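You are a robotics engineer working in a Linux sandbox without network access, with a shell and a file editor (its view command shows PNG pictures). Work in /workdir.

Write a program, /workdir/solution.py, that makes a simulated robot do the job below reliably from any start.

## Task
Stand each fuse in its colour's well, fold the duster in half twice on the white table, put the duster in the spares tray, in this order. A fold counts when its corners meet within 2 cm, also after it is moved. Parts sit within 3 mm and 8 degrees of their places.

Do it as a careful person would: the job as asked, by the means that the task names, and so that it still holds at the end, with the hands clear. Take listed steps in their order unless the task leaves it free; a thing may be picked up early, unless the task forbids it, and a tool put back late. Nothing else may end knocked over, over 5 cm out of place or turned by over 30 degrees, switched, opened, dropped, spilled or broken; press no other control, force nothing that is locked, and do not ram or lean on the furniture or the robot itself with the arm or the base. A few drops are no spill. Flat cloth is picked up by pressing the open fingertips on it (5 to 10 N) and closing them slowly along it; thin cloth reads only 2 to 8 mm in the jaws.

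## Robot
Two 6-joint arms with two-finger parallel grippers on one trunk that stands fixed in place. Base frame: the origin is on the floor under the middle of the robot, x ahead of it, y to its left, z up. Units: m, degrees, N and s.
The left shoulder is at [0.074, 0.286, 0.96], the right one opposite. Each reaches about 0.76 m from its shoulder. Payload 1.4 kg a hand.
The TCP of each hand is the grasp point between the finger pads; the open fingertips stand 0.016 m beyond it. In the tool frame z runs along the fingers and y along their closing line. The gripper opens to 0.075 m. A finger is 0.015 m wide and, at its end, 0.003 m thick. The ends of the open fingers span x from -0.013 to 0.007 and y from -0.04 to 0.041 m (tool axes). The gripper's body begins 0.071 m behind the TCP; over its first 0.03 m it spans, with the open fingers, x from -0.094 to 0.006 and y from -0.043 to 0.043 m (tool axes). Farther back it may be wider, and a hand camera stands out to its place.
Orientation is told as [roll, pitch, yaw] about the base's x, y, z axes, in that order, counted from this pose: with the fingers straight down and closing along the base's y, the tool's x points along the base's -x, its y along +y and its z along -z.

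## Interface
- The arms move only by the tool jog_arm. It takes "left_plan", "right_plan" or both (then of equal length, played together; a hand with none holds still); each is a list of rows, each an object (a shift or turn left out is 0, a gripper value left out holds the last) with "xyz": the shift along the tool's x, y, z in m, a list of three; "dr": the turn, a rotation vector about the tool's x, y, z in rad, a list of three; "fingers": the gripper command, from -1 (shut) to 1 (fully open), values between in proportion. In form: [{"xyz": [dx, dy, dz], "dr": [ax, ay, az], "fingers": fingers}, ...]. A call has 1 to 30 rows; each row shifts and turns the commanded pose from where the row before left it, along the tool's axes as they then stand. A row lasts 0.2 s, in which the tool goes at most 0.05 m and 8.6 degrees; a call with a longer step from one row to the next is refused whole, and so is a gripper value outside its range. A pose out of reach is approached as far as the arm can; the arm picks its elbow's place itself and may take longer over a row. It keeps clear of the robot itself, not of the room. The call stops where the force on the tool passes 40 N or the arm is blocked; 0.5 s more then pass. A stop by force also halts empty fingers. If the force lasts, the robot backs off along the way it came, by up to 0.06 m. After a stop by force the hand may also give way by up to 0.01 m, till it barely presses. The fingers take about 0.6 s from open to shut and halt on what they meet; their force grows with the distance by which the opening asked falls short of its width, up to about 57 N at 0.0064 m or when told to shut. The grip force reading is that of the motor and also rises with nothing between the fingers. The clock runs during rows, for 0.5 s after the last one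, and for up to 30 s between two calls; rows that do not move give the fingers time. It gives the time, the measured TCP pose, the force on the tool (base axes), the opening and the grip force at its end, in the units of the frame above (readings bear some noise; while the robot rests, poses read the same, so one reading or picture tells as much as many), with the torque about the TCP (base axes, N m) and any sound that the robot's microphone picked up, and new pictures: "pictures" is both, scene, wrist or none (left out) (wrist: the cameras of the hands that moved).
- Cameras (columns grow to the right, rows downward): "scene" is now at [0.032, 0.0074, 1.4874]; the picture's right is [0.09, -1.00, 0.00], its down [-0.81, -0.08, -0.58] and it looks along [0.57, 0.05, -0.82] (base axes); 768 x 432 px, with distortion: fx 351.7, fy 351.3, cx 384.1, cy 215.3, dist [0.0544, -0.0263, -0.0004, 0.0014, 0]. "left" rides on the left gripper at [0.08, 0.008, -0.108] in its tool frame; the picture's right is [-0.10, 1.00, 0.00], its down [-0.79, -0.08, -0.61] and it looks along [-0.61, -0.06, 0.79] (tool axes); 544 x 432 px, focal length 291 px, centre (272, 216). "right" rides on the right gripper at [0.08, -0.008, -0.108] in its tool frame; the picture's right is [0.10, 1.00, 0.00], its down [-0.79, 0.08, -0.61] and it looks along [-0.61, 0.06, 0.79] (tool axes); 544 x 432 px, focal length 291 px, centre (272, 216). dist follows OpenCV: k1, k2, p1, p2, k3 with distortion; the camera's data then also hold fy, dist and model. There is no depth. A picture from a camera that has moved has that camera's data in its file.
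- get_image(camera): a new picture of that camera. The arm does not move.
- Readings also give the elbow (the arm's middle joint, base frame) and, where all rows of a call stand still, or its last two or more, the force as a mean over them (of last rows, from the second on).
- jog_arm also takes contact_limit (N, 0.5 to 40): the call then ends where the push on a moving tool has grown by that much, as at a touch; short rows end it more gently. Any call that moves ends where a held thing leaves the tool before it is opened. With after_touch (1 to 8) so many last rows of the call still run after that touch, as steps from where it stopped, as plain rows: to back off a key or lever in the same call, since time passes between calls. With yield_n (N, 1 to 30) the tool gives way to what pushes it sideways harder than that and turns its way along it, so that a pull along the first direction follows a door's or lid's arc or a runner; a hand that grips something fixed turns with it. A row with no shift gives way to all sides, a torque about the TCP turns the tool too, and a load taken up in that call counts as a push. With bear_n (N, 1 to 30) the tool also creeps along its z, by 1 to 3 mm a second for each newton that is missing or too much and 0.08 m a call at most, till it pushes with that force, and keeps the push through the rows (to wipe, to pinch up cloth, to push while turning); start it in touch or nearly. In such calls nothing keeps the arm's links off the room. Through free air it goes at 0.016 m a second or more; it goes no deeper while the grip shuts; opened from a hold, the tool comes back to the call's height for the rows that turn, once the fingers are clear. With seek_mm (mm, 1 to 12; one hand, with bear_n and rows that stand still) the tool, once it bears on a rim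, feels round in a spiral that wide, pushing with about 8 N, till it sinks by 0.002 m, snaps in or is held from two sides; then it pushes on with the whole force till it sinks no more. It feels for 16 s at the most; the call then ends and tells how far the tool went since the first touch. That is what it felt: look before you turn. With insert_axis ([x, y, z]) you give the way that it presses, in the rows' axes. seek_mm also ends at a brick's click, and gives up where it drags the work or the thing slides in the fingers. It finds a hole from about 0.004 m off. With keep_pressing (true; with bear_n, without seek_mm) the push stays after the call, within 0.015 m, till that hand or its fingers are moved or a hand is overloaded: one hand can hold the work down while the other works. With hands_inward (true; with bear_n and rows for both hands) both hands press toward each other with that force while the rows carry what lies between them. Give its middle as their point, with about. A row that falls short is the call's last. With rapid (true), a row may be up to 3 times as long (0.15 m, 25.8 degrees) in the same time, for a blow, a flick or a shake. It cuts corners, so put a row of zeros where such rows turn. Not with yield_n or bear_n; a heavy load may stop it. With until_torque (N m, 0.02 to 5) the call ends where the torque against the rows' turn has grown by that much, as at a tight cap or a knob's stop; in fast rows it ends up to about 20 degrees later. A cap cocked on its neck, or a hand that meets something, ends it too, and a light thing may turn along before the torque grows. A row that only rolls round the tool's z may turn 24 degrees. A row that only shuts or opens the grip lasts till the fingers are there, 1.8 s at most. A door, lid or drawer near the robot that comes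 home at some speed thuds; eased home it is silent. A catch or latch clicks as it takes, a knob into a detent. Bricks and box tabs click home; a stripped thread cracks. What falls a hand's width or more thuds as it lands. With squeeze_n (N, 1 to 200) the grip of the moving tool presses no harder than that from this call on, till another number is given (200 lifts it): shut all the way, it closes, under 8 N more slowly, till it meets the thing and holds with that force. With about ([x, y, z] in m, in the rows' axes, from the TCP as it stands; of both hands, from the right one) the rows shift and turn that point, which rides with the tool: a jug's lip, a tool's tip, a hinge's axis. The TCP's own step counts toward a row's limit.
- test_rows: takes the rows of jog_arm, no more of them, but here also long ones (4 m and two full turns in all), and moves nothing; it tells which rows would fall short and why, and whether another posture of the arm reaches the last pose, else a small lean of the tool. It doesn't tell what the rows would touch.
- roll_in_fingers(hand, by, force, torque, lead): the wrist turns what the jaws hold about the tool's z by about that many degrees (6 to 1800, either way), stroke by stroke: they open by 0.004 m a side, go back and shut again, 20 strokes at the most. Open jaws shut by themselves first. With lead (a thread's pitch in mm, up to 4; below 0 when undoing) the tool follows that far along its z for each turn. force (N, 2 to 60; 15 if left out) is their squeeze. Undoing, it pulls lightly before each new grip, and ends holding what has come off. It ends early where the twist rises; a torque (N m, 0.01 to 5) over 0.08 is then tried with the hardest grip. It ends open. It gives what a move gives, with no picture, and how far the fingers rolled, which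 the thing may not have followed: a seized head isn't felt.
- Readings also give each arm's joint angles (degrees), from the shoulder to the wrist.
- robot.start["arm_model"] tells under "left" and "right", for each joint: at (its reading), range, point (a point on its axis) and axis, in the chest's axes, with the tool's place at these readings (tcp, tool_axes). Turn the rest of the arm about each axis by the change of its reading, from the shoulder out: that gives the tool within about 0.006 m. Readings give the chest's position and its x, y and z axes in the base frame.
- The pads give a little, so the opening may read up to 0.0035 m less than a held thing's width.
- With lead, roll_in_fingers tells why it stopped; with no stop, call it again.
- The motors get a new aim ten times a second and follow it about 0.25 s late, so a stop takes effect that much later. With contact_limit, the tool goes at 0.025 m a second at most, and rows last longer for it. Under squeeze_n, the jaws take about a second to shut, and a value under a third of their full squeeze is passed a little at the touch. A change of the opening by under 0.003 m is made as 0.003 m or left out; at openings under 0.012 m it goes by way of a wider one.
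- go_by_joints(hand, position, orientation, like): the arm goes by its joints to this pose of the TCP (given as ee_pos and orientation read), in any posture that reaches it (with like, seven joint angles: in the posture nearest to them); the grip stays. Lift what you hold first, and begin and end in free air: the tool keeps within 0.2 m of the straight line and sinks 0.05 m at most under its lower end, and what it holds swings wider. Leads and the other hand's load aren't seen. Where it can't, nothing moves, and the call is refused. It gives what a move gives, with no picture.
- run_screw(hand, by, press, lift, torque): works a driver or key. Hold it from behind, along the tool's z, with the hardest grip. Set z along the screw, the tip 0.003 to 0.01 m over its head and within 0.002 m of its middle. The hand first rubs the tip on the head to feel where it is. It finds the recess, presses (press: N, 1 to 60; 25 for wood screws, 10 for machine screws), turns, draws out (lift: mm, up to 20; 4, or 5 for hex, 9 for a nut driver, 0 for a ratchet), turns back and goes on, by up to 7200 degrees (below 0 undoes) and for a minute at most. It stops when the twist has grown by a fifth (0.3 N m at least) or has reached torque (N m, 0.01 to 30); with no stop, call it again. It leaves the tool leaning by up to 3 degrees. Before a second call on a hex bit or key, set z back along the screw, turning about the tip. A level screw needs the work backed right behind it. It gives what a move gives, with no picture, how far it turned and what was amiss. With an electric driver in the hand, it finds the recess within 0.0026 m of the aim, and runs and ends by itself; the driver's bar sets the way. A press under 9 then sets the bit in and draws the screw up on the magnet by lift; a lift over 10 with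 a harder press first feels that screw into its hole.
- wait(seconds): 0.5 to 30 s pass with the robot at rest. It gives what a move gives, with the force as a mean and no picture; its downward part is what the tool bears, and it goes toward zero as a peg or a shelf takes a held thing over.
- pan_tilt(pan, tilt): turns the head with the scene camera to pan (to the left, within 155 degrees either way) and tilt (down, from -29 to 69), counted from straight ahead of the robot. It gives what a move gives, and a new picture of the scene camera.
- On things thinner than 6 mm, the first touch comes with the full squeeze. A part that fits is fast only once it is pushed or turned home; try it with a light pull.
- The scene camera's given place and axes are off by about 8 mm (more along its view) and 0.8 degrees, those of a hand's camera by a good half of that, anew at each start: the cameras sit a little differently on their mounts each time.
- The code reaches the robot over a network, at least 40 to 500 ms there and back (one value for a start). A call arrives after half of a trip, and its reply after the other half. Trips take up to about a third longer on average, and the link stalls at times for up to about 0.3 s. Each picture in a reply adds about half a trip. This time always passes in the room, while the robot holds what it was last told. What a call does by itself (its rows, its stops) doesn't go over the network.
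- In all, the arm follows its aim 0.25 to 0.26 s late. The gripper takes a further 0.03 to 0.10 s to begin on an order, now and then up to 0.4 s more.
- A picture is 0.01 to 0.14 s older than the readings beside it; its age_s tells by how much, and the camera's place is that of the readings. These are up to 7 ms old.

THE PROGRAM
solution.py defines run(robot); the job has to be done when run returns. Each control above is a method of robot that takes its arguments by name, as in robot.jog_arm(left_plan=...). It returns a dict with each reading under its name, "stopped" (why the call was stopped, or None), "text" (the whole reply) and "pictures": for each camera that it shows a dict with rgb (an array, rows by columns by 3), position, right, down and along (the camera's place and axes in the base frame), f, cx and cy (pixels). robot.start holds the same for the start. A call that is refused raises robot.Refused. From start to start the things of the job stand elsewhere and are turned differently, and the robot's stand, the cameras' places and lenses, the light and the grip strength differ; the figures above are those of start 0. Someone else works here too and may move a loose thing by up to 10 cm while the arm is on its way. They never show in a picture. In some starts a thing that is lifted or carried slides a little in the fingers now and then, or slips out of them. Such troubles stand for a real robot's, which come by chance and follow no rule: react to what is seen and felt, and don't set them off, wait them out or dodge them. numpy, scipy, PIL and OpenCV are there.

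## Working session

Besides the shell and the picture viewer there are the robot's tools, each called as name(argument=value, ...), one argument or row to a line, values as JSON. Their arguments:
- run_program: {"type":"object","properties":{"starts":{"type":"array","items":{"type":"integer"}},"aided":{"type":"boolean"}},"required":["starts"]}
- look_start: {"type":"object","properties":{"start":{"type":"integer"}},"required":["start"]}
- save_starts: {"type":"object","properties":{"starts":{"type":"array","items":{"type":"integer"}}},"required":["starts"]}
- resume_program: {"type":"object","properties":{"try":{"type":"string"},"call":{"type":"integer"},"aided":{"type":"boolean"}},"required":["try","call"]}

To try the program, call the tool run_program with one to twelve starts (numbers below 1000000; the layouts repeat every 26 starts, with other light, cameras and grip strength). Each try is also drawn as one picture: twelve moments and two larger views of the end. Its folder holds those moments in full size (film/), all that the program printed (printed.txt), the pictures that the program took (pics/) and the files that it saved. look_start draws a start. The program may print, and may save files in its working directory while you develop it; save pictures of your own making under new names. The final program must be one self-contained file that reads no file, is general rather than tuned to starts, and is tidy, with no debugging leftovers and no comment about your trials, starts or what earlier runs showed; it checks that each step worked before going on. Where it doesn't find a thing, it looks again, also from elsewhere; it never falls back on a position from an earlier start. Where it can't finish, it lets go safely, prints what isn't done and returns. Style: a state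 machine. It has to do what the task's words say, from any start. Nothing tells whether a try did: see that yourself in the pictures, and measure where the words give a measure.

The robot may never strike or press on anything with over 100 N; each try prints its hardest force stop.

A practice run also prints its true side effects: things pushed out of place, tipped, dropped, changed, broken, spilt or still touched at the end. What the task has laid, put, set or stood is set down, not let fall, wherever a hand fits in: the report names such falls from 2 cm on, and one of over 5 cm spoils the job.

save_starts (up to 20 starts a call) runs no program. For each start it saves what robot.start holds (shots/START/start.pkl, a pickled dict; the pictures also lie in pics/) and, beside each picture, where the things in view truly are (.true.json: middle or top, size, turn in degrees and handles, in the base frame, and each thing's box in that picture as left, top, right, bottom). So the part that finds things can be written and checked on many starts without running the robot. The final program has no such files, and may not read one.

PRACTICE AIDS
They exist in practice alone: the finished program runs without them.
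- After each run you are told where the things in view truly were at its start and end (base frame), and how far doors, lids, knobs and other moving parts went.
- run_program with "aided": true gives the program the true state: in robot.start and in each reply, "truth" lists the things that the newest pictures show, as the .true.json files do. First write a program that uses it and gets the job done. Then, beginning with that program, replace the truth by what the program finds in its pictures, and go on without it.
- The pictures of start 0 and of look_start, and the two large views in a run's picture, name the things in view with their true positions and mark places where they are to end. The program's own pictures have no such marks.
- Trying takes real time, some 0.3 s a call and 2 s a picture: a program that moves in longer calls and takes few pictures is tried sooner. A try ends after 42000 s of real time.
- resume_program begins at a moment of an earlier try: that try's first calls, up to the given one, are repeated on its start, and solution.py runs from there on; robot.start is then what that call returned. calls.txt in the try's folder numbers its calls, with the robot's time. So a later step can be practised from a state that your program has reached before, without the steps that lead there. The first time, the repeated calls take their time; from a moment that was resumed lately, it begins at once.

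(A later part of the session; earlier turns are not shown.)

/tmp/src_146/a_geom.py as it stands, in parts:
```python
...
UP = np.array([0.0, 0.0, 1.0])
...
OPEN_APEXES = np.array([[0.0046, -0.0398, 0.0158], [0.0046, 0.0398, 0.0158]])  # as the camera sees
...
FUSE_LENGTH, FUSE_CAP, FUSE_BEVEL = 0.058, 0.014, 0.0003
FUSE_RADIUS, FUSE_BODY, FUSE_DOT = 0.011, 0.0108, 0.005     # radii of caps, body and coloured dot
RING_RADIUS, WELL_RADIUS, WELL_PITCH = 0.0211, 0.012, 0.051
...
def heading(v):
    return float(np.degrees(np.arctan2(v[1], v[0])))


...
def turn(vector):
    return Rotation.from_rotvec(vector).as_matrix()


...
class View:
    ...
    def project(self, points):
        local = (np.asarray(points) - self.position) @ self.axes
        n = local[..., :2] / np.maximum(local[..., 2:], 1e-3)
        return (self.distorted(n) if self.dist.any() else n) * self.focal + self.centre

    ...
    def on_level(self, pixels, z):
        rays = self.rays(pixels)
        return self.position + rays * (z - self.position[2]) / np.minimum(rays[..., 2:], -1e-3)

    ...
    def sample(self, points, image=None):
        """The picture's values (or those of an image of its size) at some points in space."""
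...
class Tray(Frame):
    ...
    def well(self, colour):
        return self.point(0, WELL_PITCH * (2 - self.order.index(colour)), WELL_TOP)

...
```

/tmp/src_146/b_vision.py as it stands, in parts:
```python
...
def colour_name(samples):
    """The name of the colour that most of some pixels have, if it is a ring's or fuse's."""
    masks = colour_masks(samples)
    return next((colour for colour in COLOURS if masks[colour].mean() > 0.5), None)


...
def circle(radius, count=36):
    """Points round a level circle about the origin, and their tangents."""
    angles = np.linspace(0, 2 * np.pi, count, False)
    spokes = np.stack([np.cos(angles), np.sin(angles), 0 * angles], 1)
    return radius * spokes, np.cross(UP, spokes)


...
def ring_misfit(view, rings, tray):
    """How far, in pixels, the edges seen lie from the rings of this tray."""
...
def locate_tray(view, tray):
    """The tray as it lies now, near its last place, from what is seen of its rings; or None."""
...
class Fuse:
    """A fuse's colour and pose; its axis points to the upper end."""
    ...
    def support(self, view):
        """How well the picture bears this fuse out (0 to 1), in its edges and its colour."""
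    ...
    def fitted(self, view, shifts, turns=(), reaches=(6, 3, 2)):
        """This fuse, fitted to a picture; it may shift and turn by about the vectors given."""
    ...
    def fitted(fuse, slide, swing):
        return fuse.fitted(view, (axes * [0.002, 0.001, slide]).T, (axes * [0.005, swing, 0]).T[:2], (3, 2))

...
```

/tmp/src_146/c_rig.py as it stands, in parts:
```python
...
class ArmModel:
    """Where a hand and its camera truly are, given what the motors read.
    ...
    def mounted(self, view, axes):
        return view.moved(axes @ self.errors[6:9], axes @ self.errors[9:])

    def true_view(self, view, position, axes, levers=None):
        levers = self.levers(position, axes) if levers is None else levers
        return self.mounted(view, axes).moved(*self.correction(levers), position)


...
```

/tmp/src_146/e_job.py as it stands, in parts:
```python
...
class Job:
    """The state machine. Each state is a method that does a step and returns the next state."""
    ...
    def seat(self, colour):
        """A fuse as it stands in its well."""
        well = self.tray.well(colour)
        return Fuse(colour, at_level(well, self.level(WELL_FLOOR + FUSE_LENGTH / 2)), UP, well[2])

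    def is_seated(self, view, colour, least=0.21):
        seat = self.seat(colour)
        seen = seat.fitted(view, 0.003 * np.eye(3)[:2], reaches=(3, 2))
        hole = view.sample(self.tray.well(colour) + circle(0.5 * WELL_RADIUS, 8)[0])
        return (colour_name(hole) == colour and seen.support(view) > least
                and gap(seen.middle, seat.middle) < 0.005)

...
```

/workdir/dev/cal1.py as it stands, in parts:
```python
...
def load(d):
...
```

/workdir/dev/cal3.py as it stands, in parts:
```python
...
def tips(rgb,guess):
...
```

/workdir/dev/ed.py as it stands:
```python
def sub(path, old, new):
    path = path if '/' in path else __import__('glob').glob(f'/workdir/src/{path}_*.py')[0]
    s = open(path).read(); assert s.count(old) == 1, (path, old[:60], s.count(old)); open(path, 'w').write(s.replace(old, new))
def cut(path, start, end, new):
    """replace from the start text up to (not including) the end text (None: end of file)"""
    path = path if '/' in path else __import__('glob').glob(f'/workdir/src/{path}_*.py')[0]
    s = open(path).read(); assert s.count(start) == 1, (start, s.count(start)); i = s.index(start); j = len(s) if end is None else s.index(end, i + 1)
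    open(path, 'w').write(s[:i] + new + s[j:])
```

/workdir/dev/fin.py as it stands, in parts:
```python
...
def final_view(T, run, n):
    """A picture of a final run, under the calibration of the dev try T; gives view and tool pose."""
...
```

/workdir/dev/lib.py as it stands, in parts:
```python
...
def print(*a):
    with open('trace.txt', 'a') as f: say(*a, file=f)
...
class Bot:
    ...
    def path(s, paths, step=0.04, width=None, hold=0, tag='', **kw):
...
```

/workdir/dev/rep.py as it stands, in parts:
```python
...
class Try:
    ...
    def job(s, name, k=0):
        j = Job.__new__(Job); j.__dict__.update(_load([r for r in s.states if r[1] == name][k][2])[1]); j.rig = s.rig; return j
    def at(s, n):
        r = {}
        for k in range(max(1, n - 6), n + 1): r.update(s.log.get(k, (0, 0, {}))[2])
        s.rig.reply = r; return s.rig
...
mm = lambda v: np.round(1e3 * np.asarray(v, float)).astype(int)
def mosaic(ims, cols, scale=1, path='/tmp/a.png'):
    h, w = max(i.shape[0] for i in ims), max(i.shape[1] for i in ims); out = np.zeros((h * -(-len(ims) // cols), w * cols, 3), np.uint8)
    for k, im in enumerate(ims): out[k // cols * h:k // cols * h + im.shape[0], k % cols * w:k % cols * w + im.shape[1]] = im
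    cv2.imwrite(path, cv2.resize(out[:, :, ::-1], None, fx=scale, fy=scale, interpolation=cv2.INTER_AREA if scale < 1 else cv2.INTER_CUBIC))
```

View /tmp/a.png

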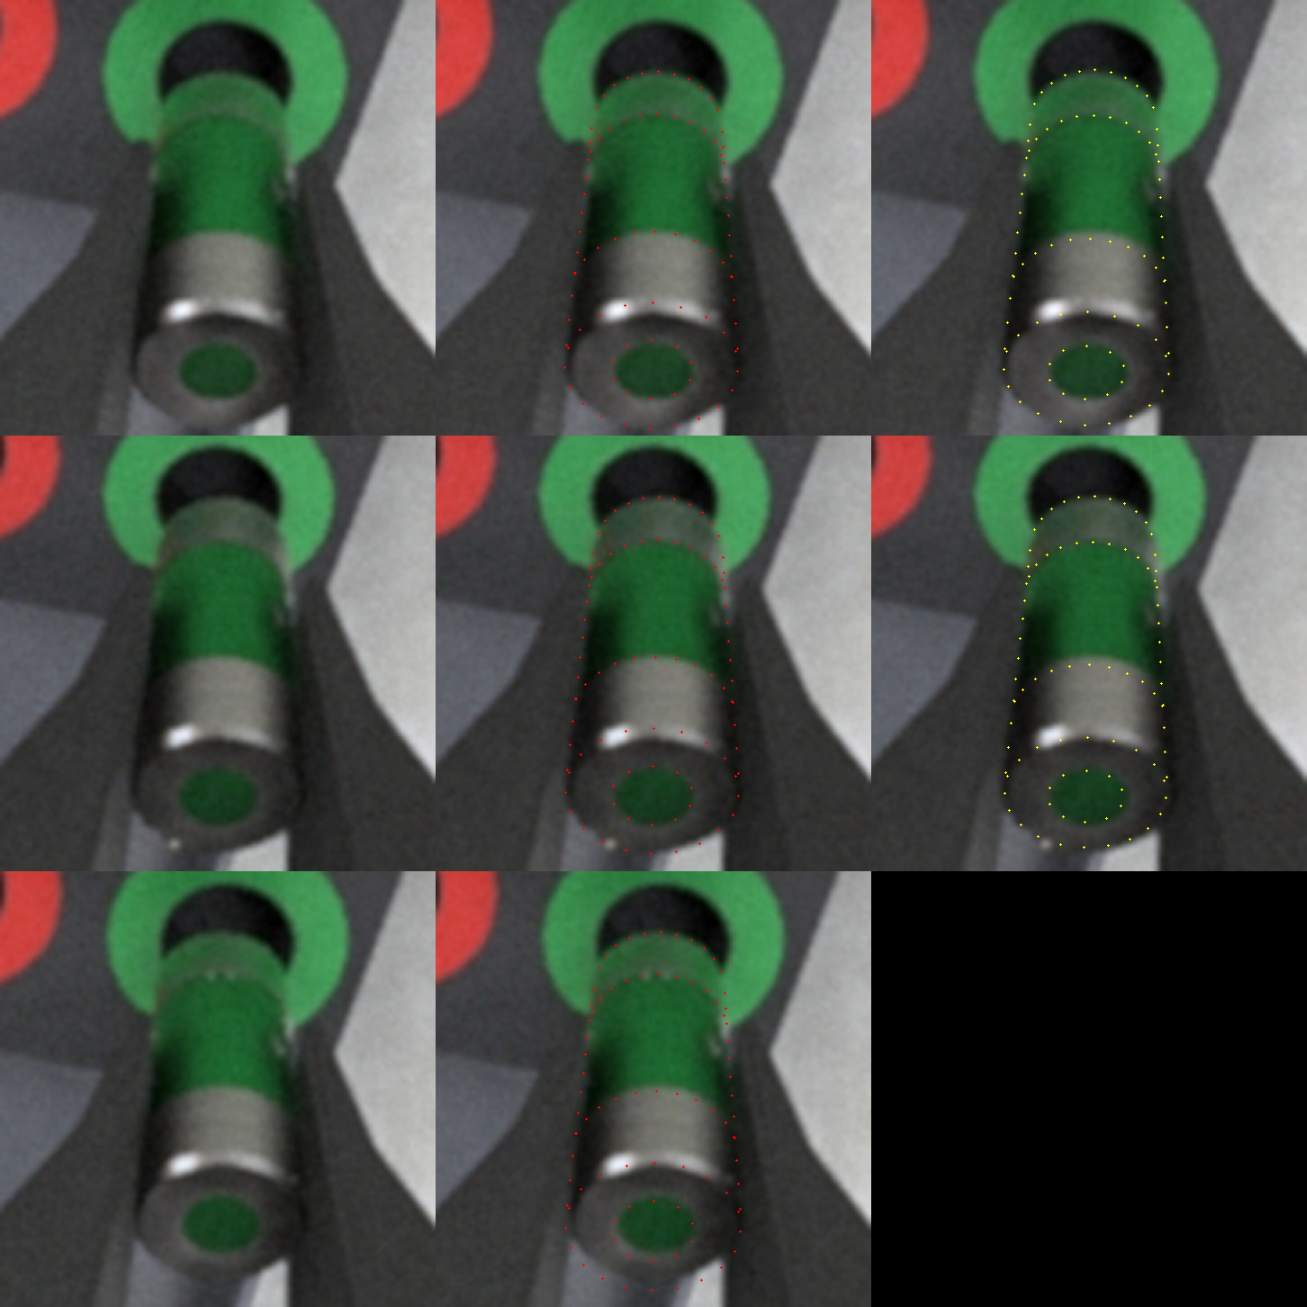

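```bash
cd /workdir && grep -h "^calibrated" runs/1[1-4]*_start*/trace.txt | awk '{print $2}' | sort -n | awk '{a[NR]=$1} END{print NR, a[1], a[int(NR/2)], a[int(NR*.9)], a[int(NR*.97)], a[NR-1], a[NR]}'; grep -h "^in hand" runs/{08,09,10,11,12,13}*_start*/trace.txt | awk '{print $3}' | sort -n | awk '{a[NR]=$1} END{print NR, a[1], a[int(NR*.03)], a[int(NR*.1)], a[int(NR/2)], a[int(NR*.9)]}'; cat > dev/f67.py <<'E'
"""residuals of the calibration"""
exec(open('/workdir/dev/fin.py').read())
class Replay:
    def __init__(s,T): s.T,s.n,s.Refused=T,int(T.states[1][0]),KeyError; s.start=T.at(s.n).reply
    def __getattr__(s,name):
        def call(**kw):
            s.n+=1; nm,k,r=s.T.log[s.n]; assert nm==name,(nm,name,s.n); r=dict(r)
            if r.get('pictures'): r['pictures']={c:{**p,'rgb':cv2.imread(f'{s.T.d}/p{s.n:03d}{c[0]}.png')[:,:,::-1].copy()} for c,p in r['pictures'].items()}
            return r
        return call
def inputs(T):
    global calibrate
    old=calibrate; got=[]
    def grab(*a): got.append(a); raise StopIteration
    calibrate=grab; J=Job(Replay(T)); J.tray=T.job('calibrate').tray
    try: J.calibrate()
    except StopIteration: pass
    calibrate=old; return got[0]
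if __name__=='__main__':
  for a in sys.argv[1:]:
    T=Try(*map(int,a.split(':'))); shots,tips,scene,whole=inputs(T); models,head,tray,mis=calibrate(shots,tips,scene,whole)
    print(a,mis,tray.origin); print((models['right'].errors/ArmModel.SPREAD).round(1),(models['left'].errors/ArmModel.SPREAD).round(1),head)
    ims=[]
    for hand,view,p,ax,rings in shots:
        v=models[hand].true_view(view,p,ax); r=ring_misfit(v,rings,tray); print(hand,len(rings),np.abs(r).mean().round(2),r.mean().round(2),{c:mm(v.on_level(rim,tray.origin[2]).mean(0)-tray.well(c))[:2].tolist() for c,rim in rings.items()})
    for hand,(view,p,ax,px) in tips.items():
        v=models[hand].mounted(view,ax); s=v.project(p+OPEN_APEXES@ax.T); print(hand,(s-px).round(1).tolist())
        for q in px:
            im=cv2.resize(cv2.getRectSubPix(view.rgb,(41,41),tuple(map(float,q))),None,fx=8,fy=8,interpolation=cv2.INTER_CUBIC); cv2.circle(im,(164,164),3,(255,0,0),-1); ims.append(im)
  mosaic(ims,4)
E
python dev/f67.py 147:1711
```

```text
222 0.3682 0.7615 1.083 1.269 1.529 2.141
497 0.4524 0.5079 0.5577 0.6512 0.7069
147:1711 1.436698478604539 [ 0.343  -0.3531  0.7699]
[-1.9 -1.9 -0.7  2.3  0.5  1.8  1.1  0.5 -0.3  1.   0.3  0.3] [-3.2 -2.9  0.6 -1.3  0.   0.3  0.3 -0.5  1.2 -0.5 -3.1  0.1] [-0.0121  0.0005  0.0137 -0.0069  0.0051 -0.0317]
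right 5 0.65 0.38 {'white': [0, 1], 'yellow': [0, 1], 'blue': [0, 1], 'red': [0, 1], 'green': [0, 0]}
right 3 0.62 0.29 {'green': [0, -1], 'red': [0, -1], 'blue': [1, 0]}
right 3 0.35 0.19 {'green': [0, -1], 'red': [0, -1], 'blue': [0, -1]}
right 2 1.44 0.68 {'blue': [0, -1], 'red': [0, -1]}
right 5 0.47 0.17 {'white': [-1, 0], 'yellow': [-1, 0], 'blue': [-1, 0], 'red': [-1, 0], 'green': [-1, 0]}
right 5 0.72 0.4 {'green': [-2, 0], 'red': [-1, 0], 'blue': [-1, 0], 'yellow': [-1, 0], 'white': [-1, 0]}
left 5 0.35 0.19 {'green': [-1, 0], 'red': [-1, 0], 'white': [0, 0], 'yellow': [-1, 1], 'blue': [-1, 1]}
left 5 0.59 0.28 {'red': [1, 1], 'green': [1, 1], 'white': [0, 1], 'yellow': [0, 1], 'blue': [0, 1]}
left 5 0.81 0.45 {'yellow': [0, 0], 'blue': [0, 0], 'red': [-1, 0], 'green': [-1, 0], 'white': [0, 0]}
left 5 0.45 0.14 {'green': [-1, 0], 'white': [0, 2], 'yellow': [0, 1], 'blue': [0, 1], 'red': [0, 0]}
right [[-0.9, -0.6], [0.7, -0.2]]
left [[0.4, -0.2], [-0.6, 0.0]]
```

View /tmp/a.png

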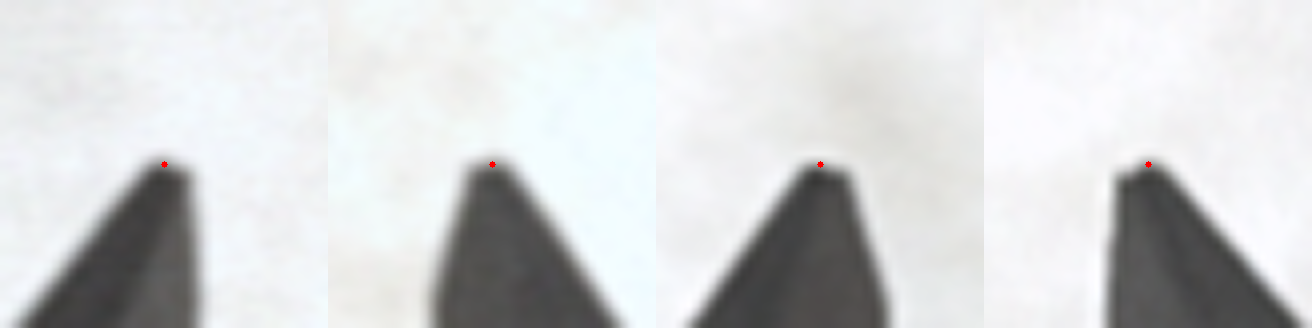

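```bash
cd /workdir && PYTHONPATH=dev python - <<'E'
from ed import sub
sub('b', '''def held_fuse(view, expected, axes):
''', '''def leaning_fuse(view, colour, well):
    """The fuse that best fits a picture of those that lean in the mouth of a well: (support, fuse)."""
    def wedged(tilt, outward):
        axes = turn(tilt * np.cross(UP, outward))
        inside = 2 * (WELL_RADIUS - FUSE_RADIUS * np.cos(tilt)) / np.sin(tilt)
        from_rim = axes @ ((FUSE_LENGTH / 2 - inside) * UP - FUSE_RADIUS * outward)
        return Fuse(colour, well + WELL_RADIUS * outward + from_rim, axes @ UP, well[2])

    fuse = max((wedged(tilt, outward) for tilt in np.arange(0.22, 0.7, 0.07) for outward in circle(1)[0]),
               key=lambda fuse: fuse.support(view))
    fuse = fuse.fitted(view, 0.002 * np.eye(3)[:2], 0.04 * np.eye(3)[:2], (3, 2))
    return fuse.support(view), fuse


def held_fuse(view, expected, axes):
''')
E
cat > dev/f68.py <<'E'
exec(open('/workdir/dev/fin.py').read())
T=Try(147,1711); J=T.job('aim_fuse',-1)
t=time.time()
for f in sorted(glob.glob('/workdir/runs/146_start1711/pics/*.png')):
    n=int(os.path.basename(f)[:3])
    if not (93<=n<=316) or ('right' in f and not 217<=n<=272): continue
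    if 'scene' in f:
        j=json.load(open(f[:-4]+'.json'))
    v,_=final_view(T,146,n); 
    if 'scene' in f: J.tray=locate_tray(v,J.tray) or J.tray
    out=[]
    for c in ('green','blue','white'):
        s,fu=leaning_fuse(v,c,J.tray.well(c)); seat=J.seat(c); seen=seat.fitted(v,0.003*np.eye(3)[:2],reaches=(3,2))
        dot=colour_name(v.sample(seen.top+circle(0.4*FUSE_DOT,8)[0])); cap=np.median(v.sample(seen.top+circle(0.72*FUSE_RADIUS,12)[0]),0)
        out.append(f"{c[0]} lean {s:.2f} {np.degrees(np.arccos(fu.axis[2])):2.0f}@{heading(fu.axis):4.0f} seat {seen.support(v):.2f} {int(J.is_seated(v,c))} {str(dot)[0]} {np.ptp(cap)/max(cap.max(),1):.2f}")
    print(n,f[-9],*out,sep=' | ')
print(time.time()-t)
E
python dev/f68.py
```

```text
93 | s | g lean 0.54 28@   2 seat 0.11 0 g 0.58 | b lean 0.68  9@ 128 seat 0.70 1 b 0.14 | w lean 0.69 37@ 129 seat -0.11 0 w 0.00
134 | s | g lean 0.55 28@   2 seat 0.07 0 g 0.58 | b lean 0.68  9@ 128 seat 0.70 1 b 0.13 | w lean 0.36 37@ 141 seat 0.31 1 w 0.01
175 | s | g lean 0.52 28@   9 seat 0.09 0 g 0.62 | b lean 0.66  9@ 127 seat 0.69 1 b 0.15 | w lean 0.38 37@ 141 seat 0.33 1 w 0.01
215 | s | g lean 0.50 28@   2 seat 0.04 0 g 0.60 | b lean 0.67  9@ 128 seat 0.71 1 b 0.13 | w lean 0.37 37@ 141 seat 0.34 1 w 0.01
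217 | r | g lean 0.28 32@  -9 seat 0.02 0 N 0.02 | b lean 0.73  7@-117 seat 0.14 0 N 0.34 | w lean 0.18 21@ 171 seat 0.06 0 w 0.05
219 | r | g lean 0.29 38@ -11 seat 0.07 0 w 0.01 | b lean 0.53 13@ -90 seat 0.03 0 w 0.31 | w lean 0.25 36@-150 seat 0.06 0 N 0.03
221 | r | g lean -0.00 12@  -1 seat -0.00 0 N 0.05 | b lean 0.00 12@  -1 seat 0.00 0 N 0.04 | w lean 0.36 29@ -74 seat -0.04 0 w 0.08
224 | r | g lean 0.53 31@  -1 seat 0.03 0 N 0.01 | b lean 0.30 25@ -61 seat 0.74 1 b 0.04 | w lean 0.09 28@ 130 seat 0.15 0 w 0.05
226 | r | g lean 0.72 26@  -3 seat 0.01 0 g 0.48 | b lean 0.00 13@   0 seat 0.00 0 w 0.10 | w lean 0.00 13@   0 seat 0.00 0 N 0.10
228 | r | g lean 0.00 13@   0 seat 0.00 0 w 0.01 | b lean 0.00 13@   0 seat 0.00 0 w 0.02 | w lean 0.00 13@   0 seat 0.00 0 w 0.00
230 | r | g lean 0.50 33@   1 seat 0.04 0 w 0.04 | b lean 0.66  8@ -12 seat 0.54 1 b 0.04 | w lean 0.00 13@   0 seat 0.00 0 N 0.05
232 | r | g lean 0.00 13@   0 seat 0.00 0 w 0.01 | b lean 0.00 13@   0 seat 0.00 0 w 0.01 | w lean 0.00 13@   0 seat 0.00 0 w 0.01
233 | s | g lean 0.48 36@ 149 seat -0.00 0 w 0.03 | b lean -0.00 13@  -0 seat 0.00 0 N 0.01 | w lean 0.00 13@  -2 seat 0.00 0 N 0.01
235 | s | g lean 0.57 28@   1 seat 0.20 0 g 0.63 | b lean 0.66  9@ 129 seat 0.71 1 b 0.13 | w lean 0.41 10@ 130 seat 0.42 1 w 0.01
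237 | r | g lean 0.34 24@-107 seat -0.05 0 w 0.01 | b lean 0.47 37@-170 seat -0.07 0 w 0.19 | w lean 0.38 33@ 160 seat 0.08 0 w 0.01
239 | r | g lean 0.20 37@  -8 seat 0.09 0 w 0.01 | b lean 0.45 16@ -89 seat -0.22 0 w 0.07 | w lean 0.27 36@-141 seat -0.00 0 N 0.01
241 | r | g lean 0.03 37@ -60 seat 0.00 0 g 0.57 | b lean 0.55 14@ -44 seat -0.23 0 w 0.29 | w lean 0.40 10@ -94 seat 0.09 0 w 0.04
243 | r | g lean 0.42 22@ -95 seat -0.11 0 w 0.04 | b lean 0.50  9@  -6 seat 0.35 1 w 0.34 | w lean 0.34 17@ 123 seat 0.26 1 w 0.01
245 | r | g lean 0.17 38@ 179 seat 0.13 0 N 0.04 | b lean 0.72 10@ 150 seat 0.41 1 b 0.09 | w lean 0.19 33@ 137 seat -0.04 0 N 0.13
248 | r | g lean 0.73 28@   2 seat -0.03 0 g 0.60 | b lean 0.00 13@   0 seat 0.00 0 r 0.12 | w lean 0.00 13@   0 seat 0.00 0 w 0.65
250 | r | g lean 0.00 13@   0 seat 0.00 0 w 0.04 | b lean 0.00 13@   0 seat 0.00 0 w 0.10 | w lean 0.00 13@   0 seat 0.00 0 w 0.02
252 | r | g lean 0.03 12@  50 seat 0.00 0 N 0.10 | b lean 0.00 13@   0 seat 0.00 0 N 0.36 | w lean 0.00 13@   0 seat 0.00 0 g 0.49
253 | s | g lean 0.50 17@ 102 seat 0.25 0 g 0.51 | b lean 0.00 13@  -0 seat -0.00 0 N 0.02 | w lean -0.00 13@  -0 seat 0.00 0 N 0.01
255 | s | g lean 0.50 28@   2 seat 0.12 0 g 0.62 | b lean 0.61  9@ 132 seat 0.66 1 b 0.13 | w lean 0.26 13@ 120 seat 0.41 1 w 0.02
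257 | r | g lean 0.60 25@  -8 seat -0.08 0 w 0.05 | b lean 0.70  9@-163 seat 0.81 1 b 0.05 | w lean 0.70 10@ 175 seat 0.79 1 w 0.02
259 | r | g lean -0.00 13@   1 seat 0.00 0 N 0.04 | b lean 0.26 14@-120 seat 0.26 1 b 0.09 | w lean 0.34 35@ 148 seat 0.17 0 w 0.02
261 | r | g lean 0.51 30@  -1 seat 0.04 0 w 0.00 | b lean 0.37 13@  77 seat 0.69 1 b 0.02 | w lean 0.48 23@-111 seat 0.70 1 w 0.05
263 | r | g lean 0.68 27@  -3 seat -0.02 0 w 0.01 | b lean 0.39 17@-129 seat 0.68 1 b 0.03 | w lean 0.21 17@ 129 seat 0.22 1 w 0.01
265 | r | g lean 0.59 20@   1 seat 0.16 0 N 0.41 | b lean 0.35 21@ 170 seat -0.01 0 w 0.42 | w lean 0.00 13@   0 seat 0.00 0 y 0.83
267 | r | g lean 0.00 13@   0 seat 0.00 0 N 0.08 | b lean 0.00 13@   0 seat 0.00 0 w 0.13 | w lean 0.00 13@   0 seat 0.00 0 w 0.13
270 | r | g lean 0.58 29@   5 seat 0.05 0 w 0.02 | b lean 0.13 24@ -10 seat 0.00 0 w 0.27 | w lean 0.00 13@   0 seat 0.00 0 N 0.05
272 | r | g lean 0.00 13@   0 seat 0.00 0 w 0.02 | b lean 0.00 13@   0 seat 0.00 0 w 0.02 | w lean 0.00 13@   0 seat 0.00 0 w 0.02
273 | s | g lean -0.00 13@  -0 seat -0.00 0 N 0.00 | b lean -0.00 13@   1 seat 0.00 0 N 0.01 | w lean 0.16 37@ 169 seat -0.03 0 w 0.01
275 | s | g lean 0.50 28@   9 seat 0.13 0 g 0.65 | b lean 0.65  9@ 138 seat 0.68 1 b 0.16 | w lean 0.25 37@ 119 seat 0.33 1 w 0.04
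293 | s | g lean 0.55 27@   8 seat 0.13 0 g 0.60 | b lean 0.34 28@  90 seat -0.02 0 N 0.02 | w lean 0.00 13@  -1 seat -0.00 0 N 0.01
295 | s | g lean 0.55 28@   1 seat 0.15 0 g 0.63 | b lean 0.67  9@ 127 seat 0.70 1 b 0.12 | w lean 0.40  9@ 130 seat 0.41 1 w 0.01
313 | s | g lean 0.08 18@ 137 seat 0.13 0 N 0.01 | b lean 0.00 13@  -3 seat -0.00 0 N 0.01 | w lean 0.00 13@  -3 seat 0.00 0 N 0.00
315 | s | g lean 0.59 28@   2 seat 0.26 1 g 0.64 | b lean 0.67  9@ 129 seat 0.71 1 b 0.14 | w lean 0.27 37@ 128 seat 0.34 1 w 0.03
316 | s | g lean 0.58 28@   2 seat 0.22 0 g 0.63 | b lean 0.66  9@ 127 seat 0.70 1 b 0.16 | w lean 0.24 37@ 127 seat 0.34 1 w 0.03
22.74862837791443
```

```bash
cd /workdir && ls src && wc -l src/*.py && diff -rq src /tmp/src_146; cat src/e_job.py
```

```text
a_geom.py
b_vision.py
c_rig.py
d_cloth_vision.py
e_job.py
f_cloth_job.py
z_main.py
   272 src/a_geom.py
   356 src/b_vision.py
   283 src/c_rig.py
   177 src/d_cloth_vision.py
   407 src/e_job.py
   573 src/f_cloth_job.py
     5 src/z_main.py
  2073 total
Files src/b_vision.py and /tmp/src_146/b_vision.py differ
# ------------------------------------------------------------------------------------- the job

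# Views of the wells for calibrating: yaw, lean to the left, distance, slant.
RING_VIEWS = {'right': ((0, 0, 0.28, 17), (55, 0, 0.24, 17), (95, 0, 0.25, 17), (-55, 0, 0.24, 17),
                        (0, 16, 0.24, 17), (0, -16, 0.24, 17)),
              'left': ((-60, 0, 0.42, 24), (-110, 0, 0.34, 24), (-70, 0, 0.30, 20), (-15, 0, 0.34, 24))}
# Where to look for a fuse, from the middle well: ahead, to the left.
SEARCH_PLACES = ((-0.09, 0), (-0.09, -0.14), (0.03, -0.14), (0.02, 0), (-0.09, 0.16), (0.05, 0.22),
                 (0.16, 0), (-0.05, 0.36))
FUSE_OPENING = 0.042

# The first fold (m): how far inside its corner each hand pinches, and how far behind the free
# corner it comes down, so that the held corner falls onto that.
EDGE_PINCH = {'left': 0.045, 'right': 0.034}
EDGE_INSET = {'left': 0.025, 'right': 0.007}
# How far the line of each pinch is turned off its corner's diagonal (degrees, to the left).
EDGE_TURN = {'left': 16, 'right': 0}
# The second fold (ahead, to the left, up): where the left hand pinches, from the strip's far right
# corner, and where the fingertips come down, from its near left corner.
CREASE_PINCH = (-0.022, 0.045)
LANDING = {'left': (0.144, -0.053, 0.031), 'right': (0.036, -0.043, 0.022)}
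# The folded duster: where it is held down to smooth and to slide it, from its near right corner;
# how deep it is gripped.
SMOOTHING_PIN, SQUARE_PIN, SQUARE_BITE = (0.148, 0.118), (0.075, 0.115), 0.036
# The least that layers of the duster read in the jaws.
TWO_LAYERS, FOUR_LAYERS = 0.0022, 0.0032


def fuse_hold(fuse, axes):
    """The TCP for gripping a fuse: as deep as its well lets the fingers go, or the ground."""
    hold = fuse.middle + 0.0085 * UP if fuse.lies else fuse.top - 0.017 * UP
    return hold + axes @ [0.004, 0.0, 0.001]


class Job:
    """The state machine. Each state is a method that does a step and returns the next state."""

    def __init__(self, robot):
        self.rig, self.tries = Rig(robot), collections.Counter()
        self.tray = None
        self.loose, self.seated = {}, set()     # the fuses on the table; the colours in their wells
        self.fuse = self.held = None            # the fuse in work, and as it sits in the tool's axes
        self.grasp = None                       # the tool's axes for picking it up and for its well
        self.bench = self.place = None          # where the first and the second fold are made
        self.duster = self.corners = None       # its near right corner, and the corners to be taken
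        self.pinches, self.yaws = {}, {}        # how the hands took the cloth, and how they carry it
        self.span = None                        # between the hands, with the held edge taut
        self.felt = {}                          # the table's height as each hand has felt it
        self.refolds = []                       # what each repeat of the first fold adds to inset and sway
        self.folds, self.stowed = 0, False

    def run(self, state):
        while state:
            try:
                state = state()
            except (Trouble, self.rig.robot.Refused) as trouble:
                print('Stopped:', trouble)
                state = None if state == self.give_up else self.give_up
        steps = {'stand the fuses in their wells': len(self.seated) == len(COLOURS),
                 'fold the duster twice': self.folds == 2, 'put the duster in the tray': self.stowed}
        to_do = [step for step, done in steps.items() if not done]
        print('Not done: ' + '; '.join(to_do) if to_do else 'The job is done.')

    def attempt(self, what, limit):
        self.tries[what] += 1
        if self.tries[what] > limit:
            raise Trouble(f'could not {what}')
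        return self.tries[what]

    def level(self, height):
        return self.tray.table + height

    def park(self, hands=HANDS):
        """Take hands out of the head's view, but not beyond the ends of the table."""
        right = self.tray.origin[1] - 0.15 if self.tray else -0.38
        places = {'left': np.array([0.27, 0.46, 0.96]), 'right': np.array([0.27, max(right, -0.48), 0.96])}
        away = {hand: (places[hand], tool(0)) for hand in hands
                if np.linalg.norm(self.rig.pose(hand)[0] - places[hand]) > 0.03}
        if away:
            self.rig.travel(away, self.level(0.14) if self.tray else 0.94)

    def turn_head(self, attempt):
        """Look another way, differently at each attempt."""
        pan, tilt = self.rig.robot.start['head pan, tilt']
        self.rig.robot.pan_tilt(pan=pan + (-20, 10, -8)[attempt % 3],
                                tilt=min(tilt + (4, -6)[attempt % 2], 68))

    def give_up(self):
        """Set down what the hands hold, let go and draw back."""
        for hand in HANDS:
            if self.tray and 0.001 < self.rig.opening(hand) < 0.025:
                position, axes = self.rig.pose(hand)
                self.rig.move({hand: [(at_level(position, self.level(0.02)), axes)]}, contact_limit=4)
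            self.rig.grip([hand], FUSE_OPENING)
        self.park()

    # -------------------------------------------------------------------------- calibration

    def find_tray(self):
        attempt = self.attempt('find the tray', 6)
        self.tray = None
        self.park()
        self.rig.grip(HANDS, FULL_OPENING)
        if attempt > 1:
            self.turn_head(attempt)
        view = self.rig.picture('scene')
        self.tray = tray_from_rings(view, find_rings(view))
        return self.calibrate if self.tray else self.find_tray

    def calibrate(self):
        rig, shots, tips, whole = self.rig, [], {}, None
        scene = rig.picture('scene')
        for hand in ('right', 'left'):
            for yaw, lean, distance, slant in RING_VIEWS[hand]:
                pose = viewpoint(hand, self.tray.origin, tool(yaw, lean, 90), distance,
                                 self.level(0.13), slant)
                if pose:
                    rig.travel({hand: pose}, self.level(0.13))
                    view = rig.picture(hand)
                    rings = find_rings(view, self.tray)
                    shots.append((hand, view, *rig.reading(hand), rings))
                    if len(rings) == len(COLOURS):
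                        whole = whole or tray_from_rings(view, rings)
            bare = self.tray.point(-0.02, 0.27 + 0.05 * (hand == 'left'), 0.14)
            rig.travel({hand: within_reach(hand, bare, tool(self.tray.yaw))}, self.level(0.13))
            view, (position, axes) = rig.picture(hand), rig.reading(hand)
            self.park([hand])
            ground = np.max([view.rgb] + [shot[1].rgb for shot in shots if shot[0] == hand], 0)
            pixels = fingertip_pixels(ground, view.project(position + OPEN_APEXES @ axes.T))
            if pixels is not None:
                tips[hand] = view, position, axes, pixels
        if whole is None or len(tips) < 2:
            return self.find_tray
        models, head_errors, tray, misfit = calibrate(
            [shot for shot in shots if shot[4]], tips, (scene, find_rings(scene, whole)), whole)
        note('calibrated', misfit, [len(shot[4]) for shot in shots], tray.origin, tray.yaw)
        if misfit > 2.5:
            return self.find_tray
        rig.models, rig.head_errors, self.tray = models, head_errors, tray
        return self.survey_fuses

    # -------------------------------------------------------------------------------- fuses

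    def seat(self, colour):
        """A fuse as it stands in its well."""
        well = self.tray.well(colour)
        return Fuse(colour, at_level(well, self.level(WELL_FLOOR + FUSE_LENGTH / 2)), UP, well[2])

    def is_seated(self, view, colour, least=0.21):
        seat = self.seat(colour)
        seen = seat.fitted(view, 0.003 * np.eye(3)[:2], reaches=(3, 2))
        hole = view.sample(self.tray.well(colour) + circle(0.5 * WELL_RADIUS, 8)[0])
        return (colour_name(hole) == colour and seen.support(view) > least
                and gap(seen.middle, seat.middle) < 0.005)

    def note_fuses(self, view, middle, half, wanted=COLOURS, fallen=False):
        """Take note of the fuses round about a place that stand on the table, and, if asked, of
        those that have fallen over or onto the tray; tells their colours."""
        kinds = [(find, height, ground) for ground in (0, WELL_TOP)
                 for find, height in ((standing_fuses, FUSE_LENGTH), (lying_fuses, FUSE_RADIUS))]
        seen = [(support, fuse) for find, height, ground in (kinds if fallen else kinds[:1])
                for support, fuse in find(view, at_level(middle, self.level(ground + height)), half)
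                if support > 0.38 and fuse.colour in set(wanted) - self.seated
                and self.tray.ground(fuse.middle) == ground and self.tray.over_table(fuse.middle)]
        note('  fuses', [(s, f.colour, f.lies, f.middle) for s, f in seen] if fallen else '')
        found = {fuse.colour: fuse for _, fuse in sorted(seen, key=lambda entry: entry[0])}
        self.loose.update(found)
        return set(found)

    def missing(self):
        return set(COLOURS) - self.seated - set(self.loose)

    def survey_fuses(self):
        """See from the head which fuses are in their wells and where the others are."""
        self.park()
        view = self.rig.look('scene')
        self.tray = locate_tray(view, self.tray) or self.tray
        self.seated = {colour for colour in COLOURS if self.is_seated(view, colour)}
        self.note_fuses(view, self.tray.point(0, 0.05), 0.36)
        note('survey', self.seated, {c: f.middle for c, f in self.loose.items()})
        return self.search_fuses if self.missing() else self.choose_fuse

    def search_fuses(self):
        """Look for the fuses that the head doesn't see with the right hand's camera."""
        attempt = self.attempt('find all the fuses', 14)
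        for depth, left in SEARCH_PLACES:
            target = self.tray.point(depth, left)
            poses = [viewpoint('right', target, tool(yaw), 0.28, self.level(0.13), 20)
                     for yaw in np.roll((0, 45, -45, 80), 1 - attempt)]
            if any(poses) and self.missing():
                self.rig.travel({'right': next(filter(None, poses))}, self.level(0.13))
                view = self.rig.look('right')
                self.seated |= {colour for colour in self.missing() if self.is_seated(view, colour, 0.27)}
                self.note_fuses(view, target, 0.25, self.missing(), fallen=True)
        if set(self.loose) - self.seated or not self.missing():
            return self.choose_fuse
        self.turn_head(attempt)
        return self.survey_fuses

    def obstacles(self, colour):
        """The middles of the fuses other than this one."""
        others = [fuse for c, fuse in self.loose.items() if c != colour]
        return np.array([fuse.middle for fuse in others + [self.seat(c) for c in self.seated]]
                        ).reshape(-1, 3)

    def plan_grasp(self, fuse):
        """The cost, and the tool axes for picking a fuse up and for standing it in its well."""
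        others = self.obstacles(fuse.colour)
        yaws = wrapped(heading(fuse.axis) + np.array([0, 180])) if fuse.lies else range(-90, 121, 10)

        def cost(fuse, yaw, lean, opening):
            axes = tool(yaw, lean)
            position = fuse_hold(fuse, axes)
            if not (reachable('right', position, axes) and reachable('right', position + 0.06 * UP, axes)):
                return np.inf
            ahead, aside = Frame(fuse.middle, yaw).local(others)
            room = np.hypot(np.maximum(np.abs(ahead - 0.008) - 0.02, 0),
                            np.maximum(np.abs(aside) - opening / 2 - 0.012, 0)) - FUSE_RADIUS
            return 6000 * max(0, 0.012 - room.min(initial=1)) + 0.1 * abs(yaw - 10)

        best = np.inf, None, None
        for lean in range(-36, 45, 4):
            picks = {yaw: cost(fuse, yaw, lean, FUSE_OPENING) for yaw in yaws}
            puts = {yaw: cost(self.seat(fuse.colour), yaw, lean, 0.034) + 0.2 * abs(yaw - self.tray.yaw)
                    for yaw in range(-60, 91, 10)}
            pick, put = min(picks, key=picks.get), min(puts, key=puts.get)
            total = picks[pick] + puts[put] + max(lean, -2 * lean) + 10 * max(0, lean - 32, -20 - lean)
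            if total < best[0]:
                best = total, tool(pick, lean), tool(put, lean)
        return best

    def choose_fuse(self):
        self.loose = {colour: fuse for colour, fuse in self.loose.items() if colour not in self.seated}
        if not self.loose:
            return self.choose_places
        costs = {colour: self.plan_grasp(fuse)[0] + 200 * self.tray.clearance(fuse.middle)
                 + 40 * self.tries[f'pick up the {colour} fuse'] for colour, fuse in self.loose.items()}
        self.fuse = self.loose[min(costs, key=costs.get)]
        return self.approach_fuse

    def approach_fuse(self):
        """Hover over the fuse and see it from close by, till it is where the hand goes down."""
        rig, colour = self.rig, self.fuse.colour
        self.attempt(f'pick up the {colour} fuse', 10)
        cost, *self.grasp = self.plan_grasp(self.fuse)
        if cost == np.inf:
            raise Trouble(f'the {colour} fuse is out of reach')
        hover = fuse_hold(self.fuse, self.grasp[0]) + (0.08 if self.fuse.lies else 0.06) * UP, self.grasp[0]
        rig.travel({'right': hover}, self.level(0.11), opening=FUSE_OPENING)
        view = rig.look('right')
        del self.loose[colour]
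        if not (colour in self.note_fuses(view, self.fuse.middle, 0.13)
                or self.note_fuses(view, self.fuse.middle, 0.13, [colour], fallen=True)):
            return self.search_fuses
        moved, self.fuse = gap(self.fuse.middle, self.loose[colour].middle), self.loose[colour]
        note('fuse', colour, self.fuse.middle, 'moved', moved)
        return self.approach_fuse if moved > 0.012 else self.grasp_fuse

    def grasp_fuse(self):
        rig, axes = self.rig, self.grasp[0]
        position = fuse_hold(self.fuse, axes)
        rig.arrive({'right': (position + 0.04 * UP, axes)})
        if rig.move({'right': [(position, axes)]}, step=0.01, onward=True, contact_limit=8):
            rig.jog({'right': [{'fingers': fingers(2 * FUSE_RADIUS + 0.005)}, {'fingers': -1}]})
            if self.holds_fuse():
                position, axes = rig.pose('right')
                note('grasped', (self.fuse.top - position) @ axes, rig.opening('right'))
                self.held = Fuse(self.fuse.colour, (self.fuse.middle - position) @ axes * [1, 0, 1],
                                 self.fuse.axis @ axes * [1, 0, 1])
                return self.stand_fuse if self.fuse.lies else self.carry_fuse
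        return self.withdraw

    def holds_fuse(self):
        return (abs(self.rig.opening('right') - 2 * FUSE_RADIUS + 0.001) < 0.004
                and self.rig.reply['right_gripper_force'] > 20)

    def withdraw(self):
        """Open the fingers and rise straight up, clear of the fuses."""
        self.rig.grip(['right'], 0.034 if self.rig.opening('right') < 0.03 else FUSE_OPENING)
        position, axes = self.rig.pose('right')
        self.rig.move({'right': [(at_level(position, max(position[2] + 0.05, self.level(0.1))), axes)]},
                      step=0.015)
        del self.loose[self.fuse.colour]
        return self.survey_fuses

    def stand_fuse(self):
        """Lay a fallen fuse down where there is room, take it slantwise, and turn it upright."""
        def room(spot):
            swept = np.linspace(spot.point(-0.11, 0), spot.point(0.11, 0), 9)
            gaps = np.linalg.norm(flat(swept[:, None] - things), axis=2)
            return gaps.min(initial=self.tray.clearance(swept).min())

        def poses(spot):
            laid = turn(np.radians(spot.yaw + 90 - heading(self.grasp[0][:, 1])) * UP) @ self.grasp[0]
            hold = (0.0075 * UP - 0.022 * toward(spot.yaw)) @ tool(spot.yaw, 40)
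            stages = (FUSE_RADIUS, 40), (0.04, 40), (0.04, 0), (0.04, -50), (FUSE_LENGTH / 2, -50)
            return [(spot.point(0, 0, FUSE_RADIUS) - laid @ self.held.middle, laid)] + [
                (spot.point(0, 0, height) + tool(spot.yaw, lean) @ hold, tool(spot.yaw, lean))
                for height, lean in stages]

        rig = self.rig
        duster = Outline(rig.look('scene'), self.tray.point(0.1, 0.5))
        things = np.vstack([self.obstacles(self.fuse.colour), duster.rim])
        spots = [Frame(self.tray.point(depth, left), yaw) for depth, left, yaw in itertools.product(
            np.arange(-0.07, 0.15, 0.04), (0.21, 0.25, 0.29), range(-90, 151, 20))]
        way = next((way for way in map(poses, sorted(spots, key=room, reverse=True))
                    if all(reachable('right', *pose) for pose in way)), None)
        if way is None:
            raise Trouble(f'there is no room to stand the {self.fuse.colour} fuse up')
        note('  stand at', self.tray.local(way[0][0]), heading(way[0][1][:, 1]) - 90)
        rig.travel({'right': (way[0][0] + 0.015 * UP, way[0][1])}, self.level(0.09), step=0.02)
        rig.move({'right': way[:1]}, step=0.008)
        rig.grip(['right'], 0.034)
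        rig.move({'right': [(way[1][0] + 0.004 * UP, way[1][1])]}, step=0.008)
        rig.move({'right': way[1:2]})
        rig.grip(['right'], 0)
        note('  regrasped', rig.opening('right'), 1e3 * (rig.pose('right')[0] - way[1][0]), peek(self, ['right', 'scene']))
        if self.holds_fuse():
            rig.move({'right': way[2:5]}, step=0.012)
            rig.move({'right': way[5:]}, step=0.006)
            note('  stood', 1e3 * (rig.pose('right')[0] - way[5][0]), peek(self, ['right', 'scene']))
        return self.withdraw

    def in_hand(self):
        """The held fuse, in the base frame."""
        position, axes = self.rig.pose('right')
        return Fuse(self.held.colour, position + axes @ self.held.middle, axes @ self.held.axis)

    def upright_at(self, foot, axes):
        """The pose, near these axes, that holds the fuse upright with its foot at a point."""
        axes = turn(np.cross(axes @ self.held.axis, UP)) @ axes
        return foot - axes @ self.held.foot, axes

    def carry_fuse(self):
        """Take the fuse to its well: low where the way is free, else over the other fuses."""
        start, well = self.fuse.foot, self.tray.well(self.fuse.colour)
        others = self.obstacles(self.fuse.colour)

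        def free(way):
            points = np.concatenate([np.linspace(a, b, 20) for a, b in zip(way, way[1:])])
            return np.linalg.norm(flat(points[:, None] - others), axis=2).min(initial=1) > 0.038

        ways = [[start, well]] + [[start, well - depth * toward(self.tray.yaw), well]
                                  for depth in (0.05, 0.09, -0.05)]
        way = next(filter(free, ways), None)
        points = np.concatenate([np.linspace(a, b, 2 + int(gap(a, b) / 0.012))[1:]
                                 for a, b in itertools.pairwise([start] + (way or ways[0]))])
        depth, _ = self.tray.local(points)
        ground = np.where(depth > 0.01, TRAY_HEIGHT, WELL_TOP)
        ground = np.clip(ground + 0.02 - self.tray.clearance(points), 0, ground)
        points[:, 2] = self.level(0.012 + (ground if way else FUSE_LENGTH + 0.004))
        rotation = turn_between(*self.grasp)
        route = [within_reach('right', *self.upright_at(point, turn(share * rotation) @ self.grasp[0]))
                 for point, share in zip(points, np.linspace(0, 1, len(points)))]
        route.append(self.upright_at(well + 0.012 * UP, self.grasp[1]))
        self.rig.move({'right': route}, step=0.02)
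        return self.aim_fuse if self.holds_fuse() else self.withdraw

    def aim_fuse(self):
        """See how the fuse sits in the fingers, and where its well is."""
        self.attempt(f'get the {self.fuse.colour} fuse into its well', 12)
        view, expected = self.rig.look('right'), self.in_hand()
        position, axes = self.rig.pose('right')
        seen = held_fuse(view, expected, axes)
        note('in hand', seen.edge_fit(view), (seen.foot - expected.foot) @ axes,
             np.degrees(np.cross(expected.axis, seen.axis)) @ axes)
        if seen.edge_fit(view) > 0.3:
            self.held = Fuse(seen.colour, (seen.middle - position) @ axes, seen.axis @ axes)
        sunk = self.level(WELL_TOP) - self.in_hand().foot[2]
        if sunk > 0:
            self.rig.shift('right', (sunk + 0.012) * UP, step=0.01)
            return self.aim_fuse if self.holds_fuse() else self.withdraw
        tray = locate_tray(view, self.tray)
        if tray is None:
            self.rig.shift('right', 0.06 * UP)
            tray = locate_tray(self.rig.look('scene'), self.tray)
            if tray is None:
                return self.aim_fuse
        moved, self.tray = gap(tray.well(seen.colour), self.tray.well(seen.colour)), tray
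        note('tray moved', moved)
        if moved < 0.012:
            return self.insert_fuse
        self.fuse = self.in_hand()
        self.grasp[0] = self.rig.pose('right')[1]
        return self.carry_fuse

    def insert_fuse(self):
        rig, colour = self.rig, self.fuse.colour
        well = self.tray.well(colour)
        floor = at_level(well, self.level(WELL_FLOOR))
        rig.arrive({'right': self.upright_at(well + 0.004 * UP, self.grasp[1])}, 0.0007, 6)
        rig.move({'right': [self.upright_at(floor - 0.003 * UP, self.grasp[1])]}, step=0.006, onward=True)
        note('  lowered', 1e3 * (self.in_hand().foot - floor), rig.reply['right_wrist_force'])
        if not self.holds_fuse():
            return self.withdraw
        astray = gap(self.in_hand().foot, floor) > 0.007
        if not astray and 0.003 < self.in_hand().foot[2] - floor[2] < 0.013:
            rig.move({'right': [self.upright_at(floor - 0.016 * UP, self.grasp[1])]}, step=0.006,
                     onward=True)
            note('  pushed', 1e3 * (self.in_hand().foot - floor), rig.reply['right_wrist_force'])
        if astray or self.in_hand().foot[2] > floor[2] + 0.008:
            rig.move({'right': [self.upright_at(well + 0.012 * UP, self.grasp[1])]}, step=0.012,
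                     onward=True)
            return self.aim_fuse
        rig.move({'right': [rig.pose('right')]}, step=0.006, onward=True)
        return self.withdraw
```

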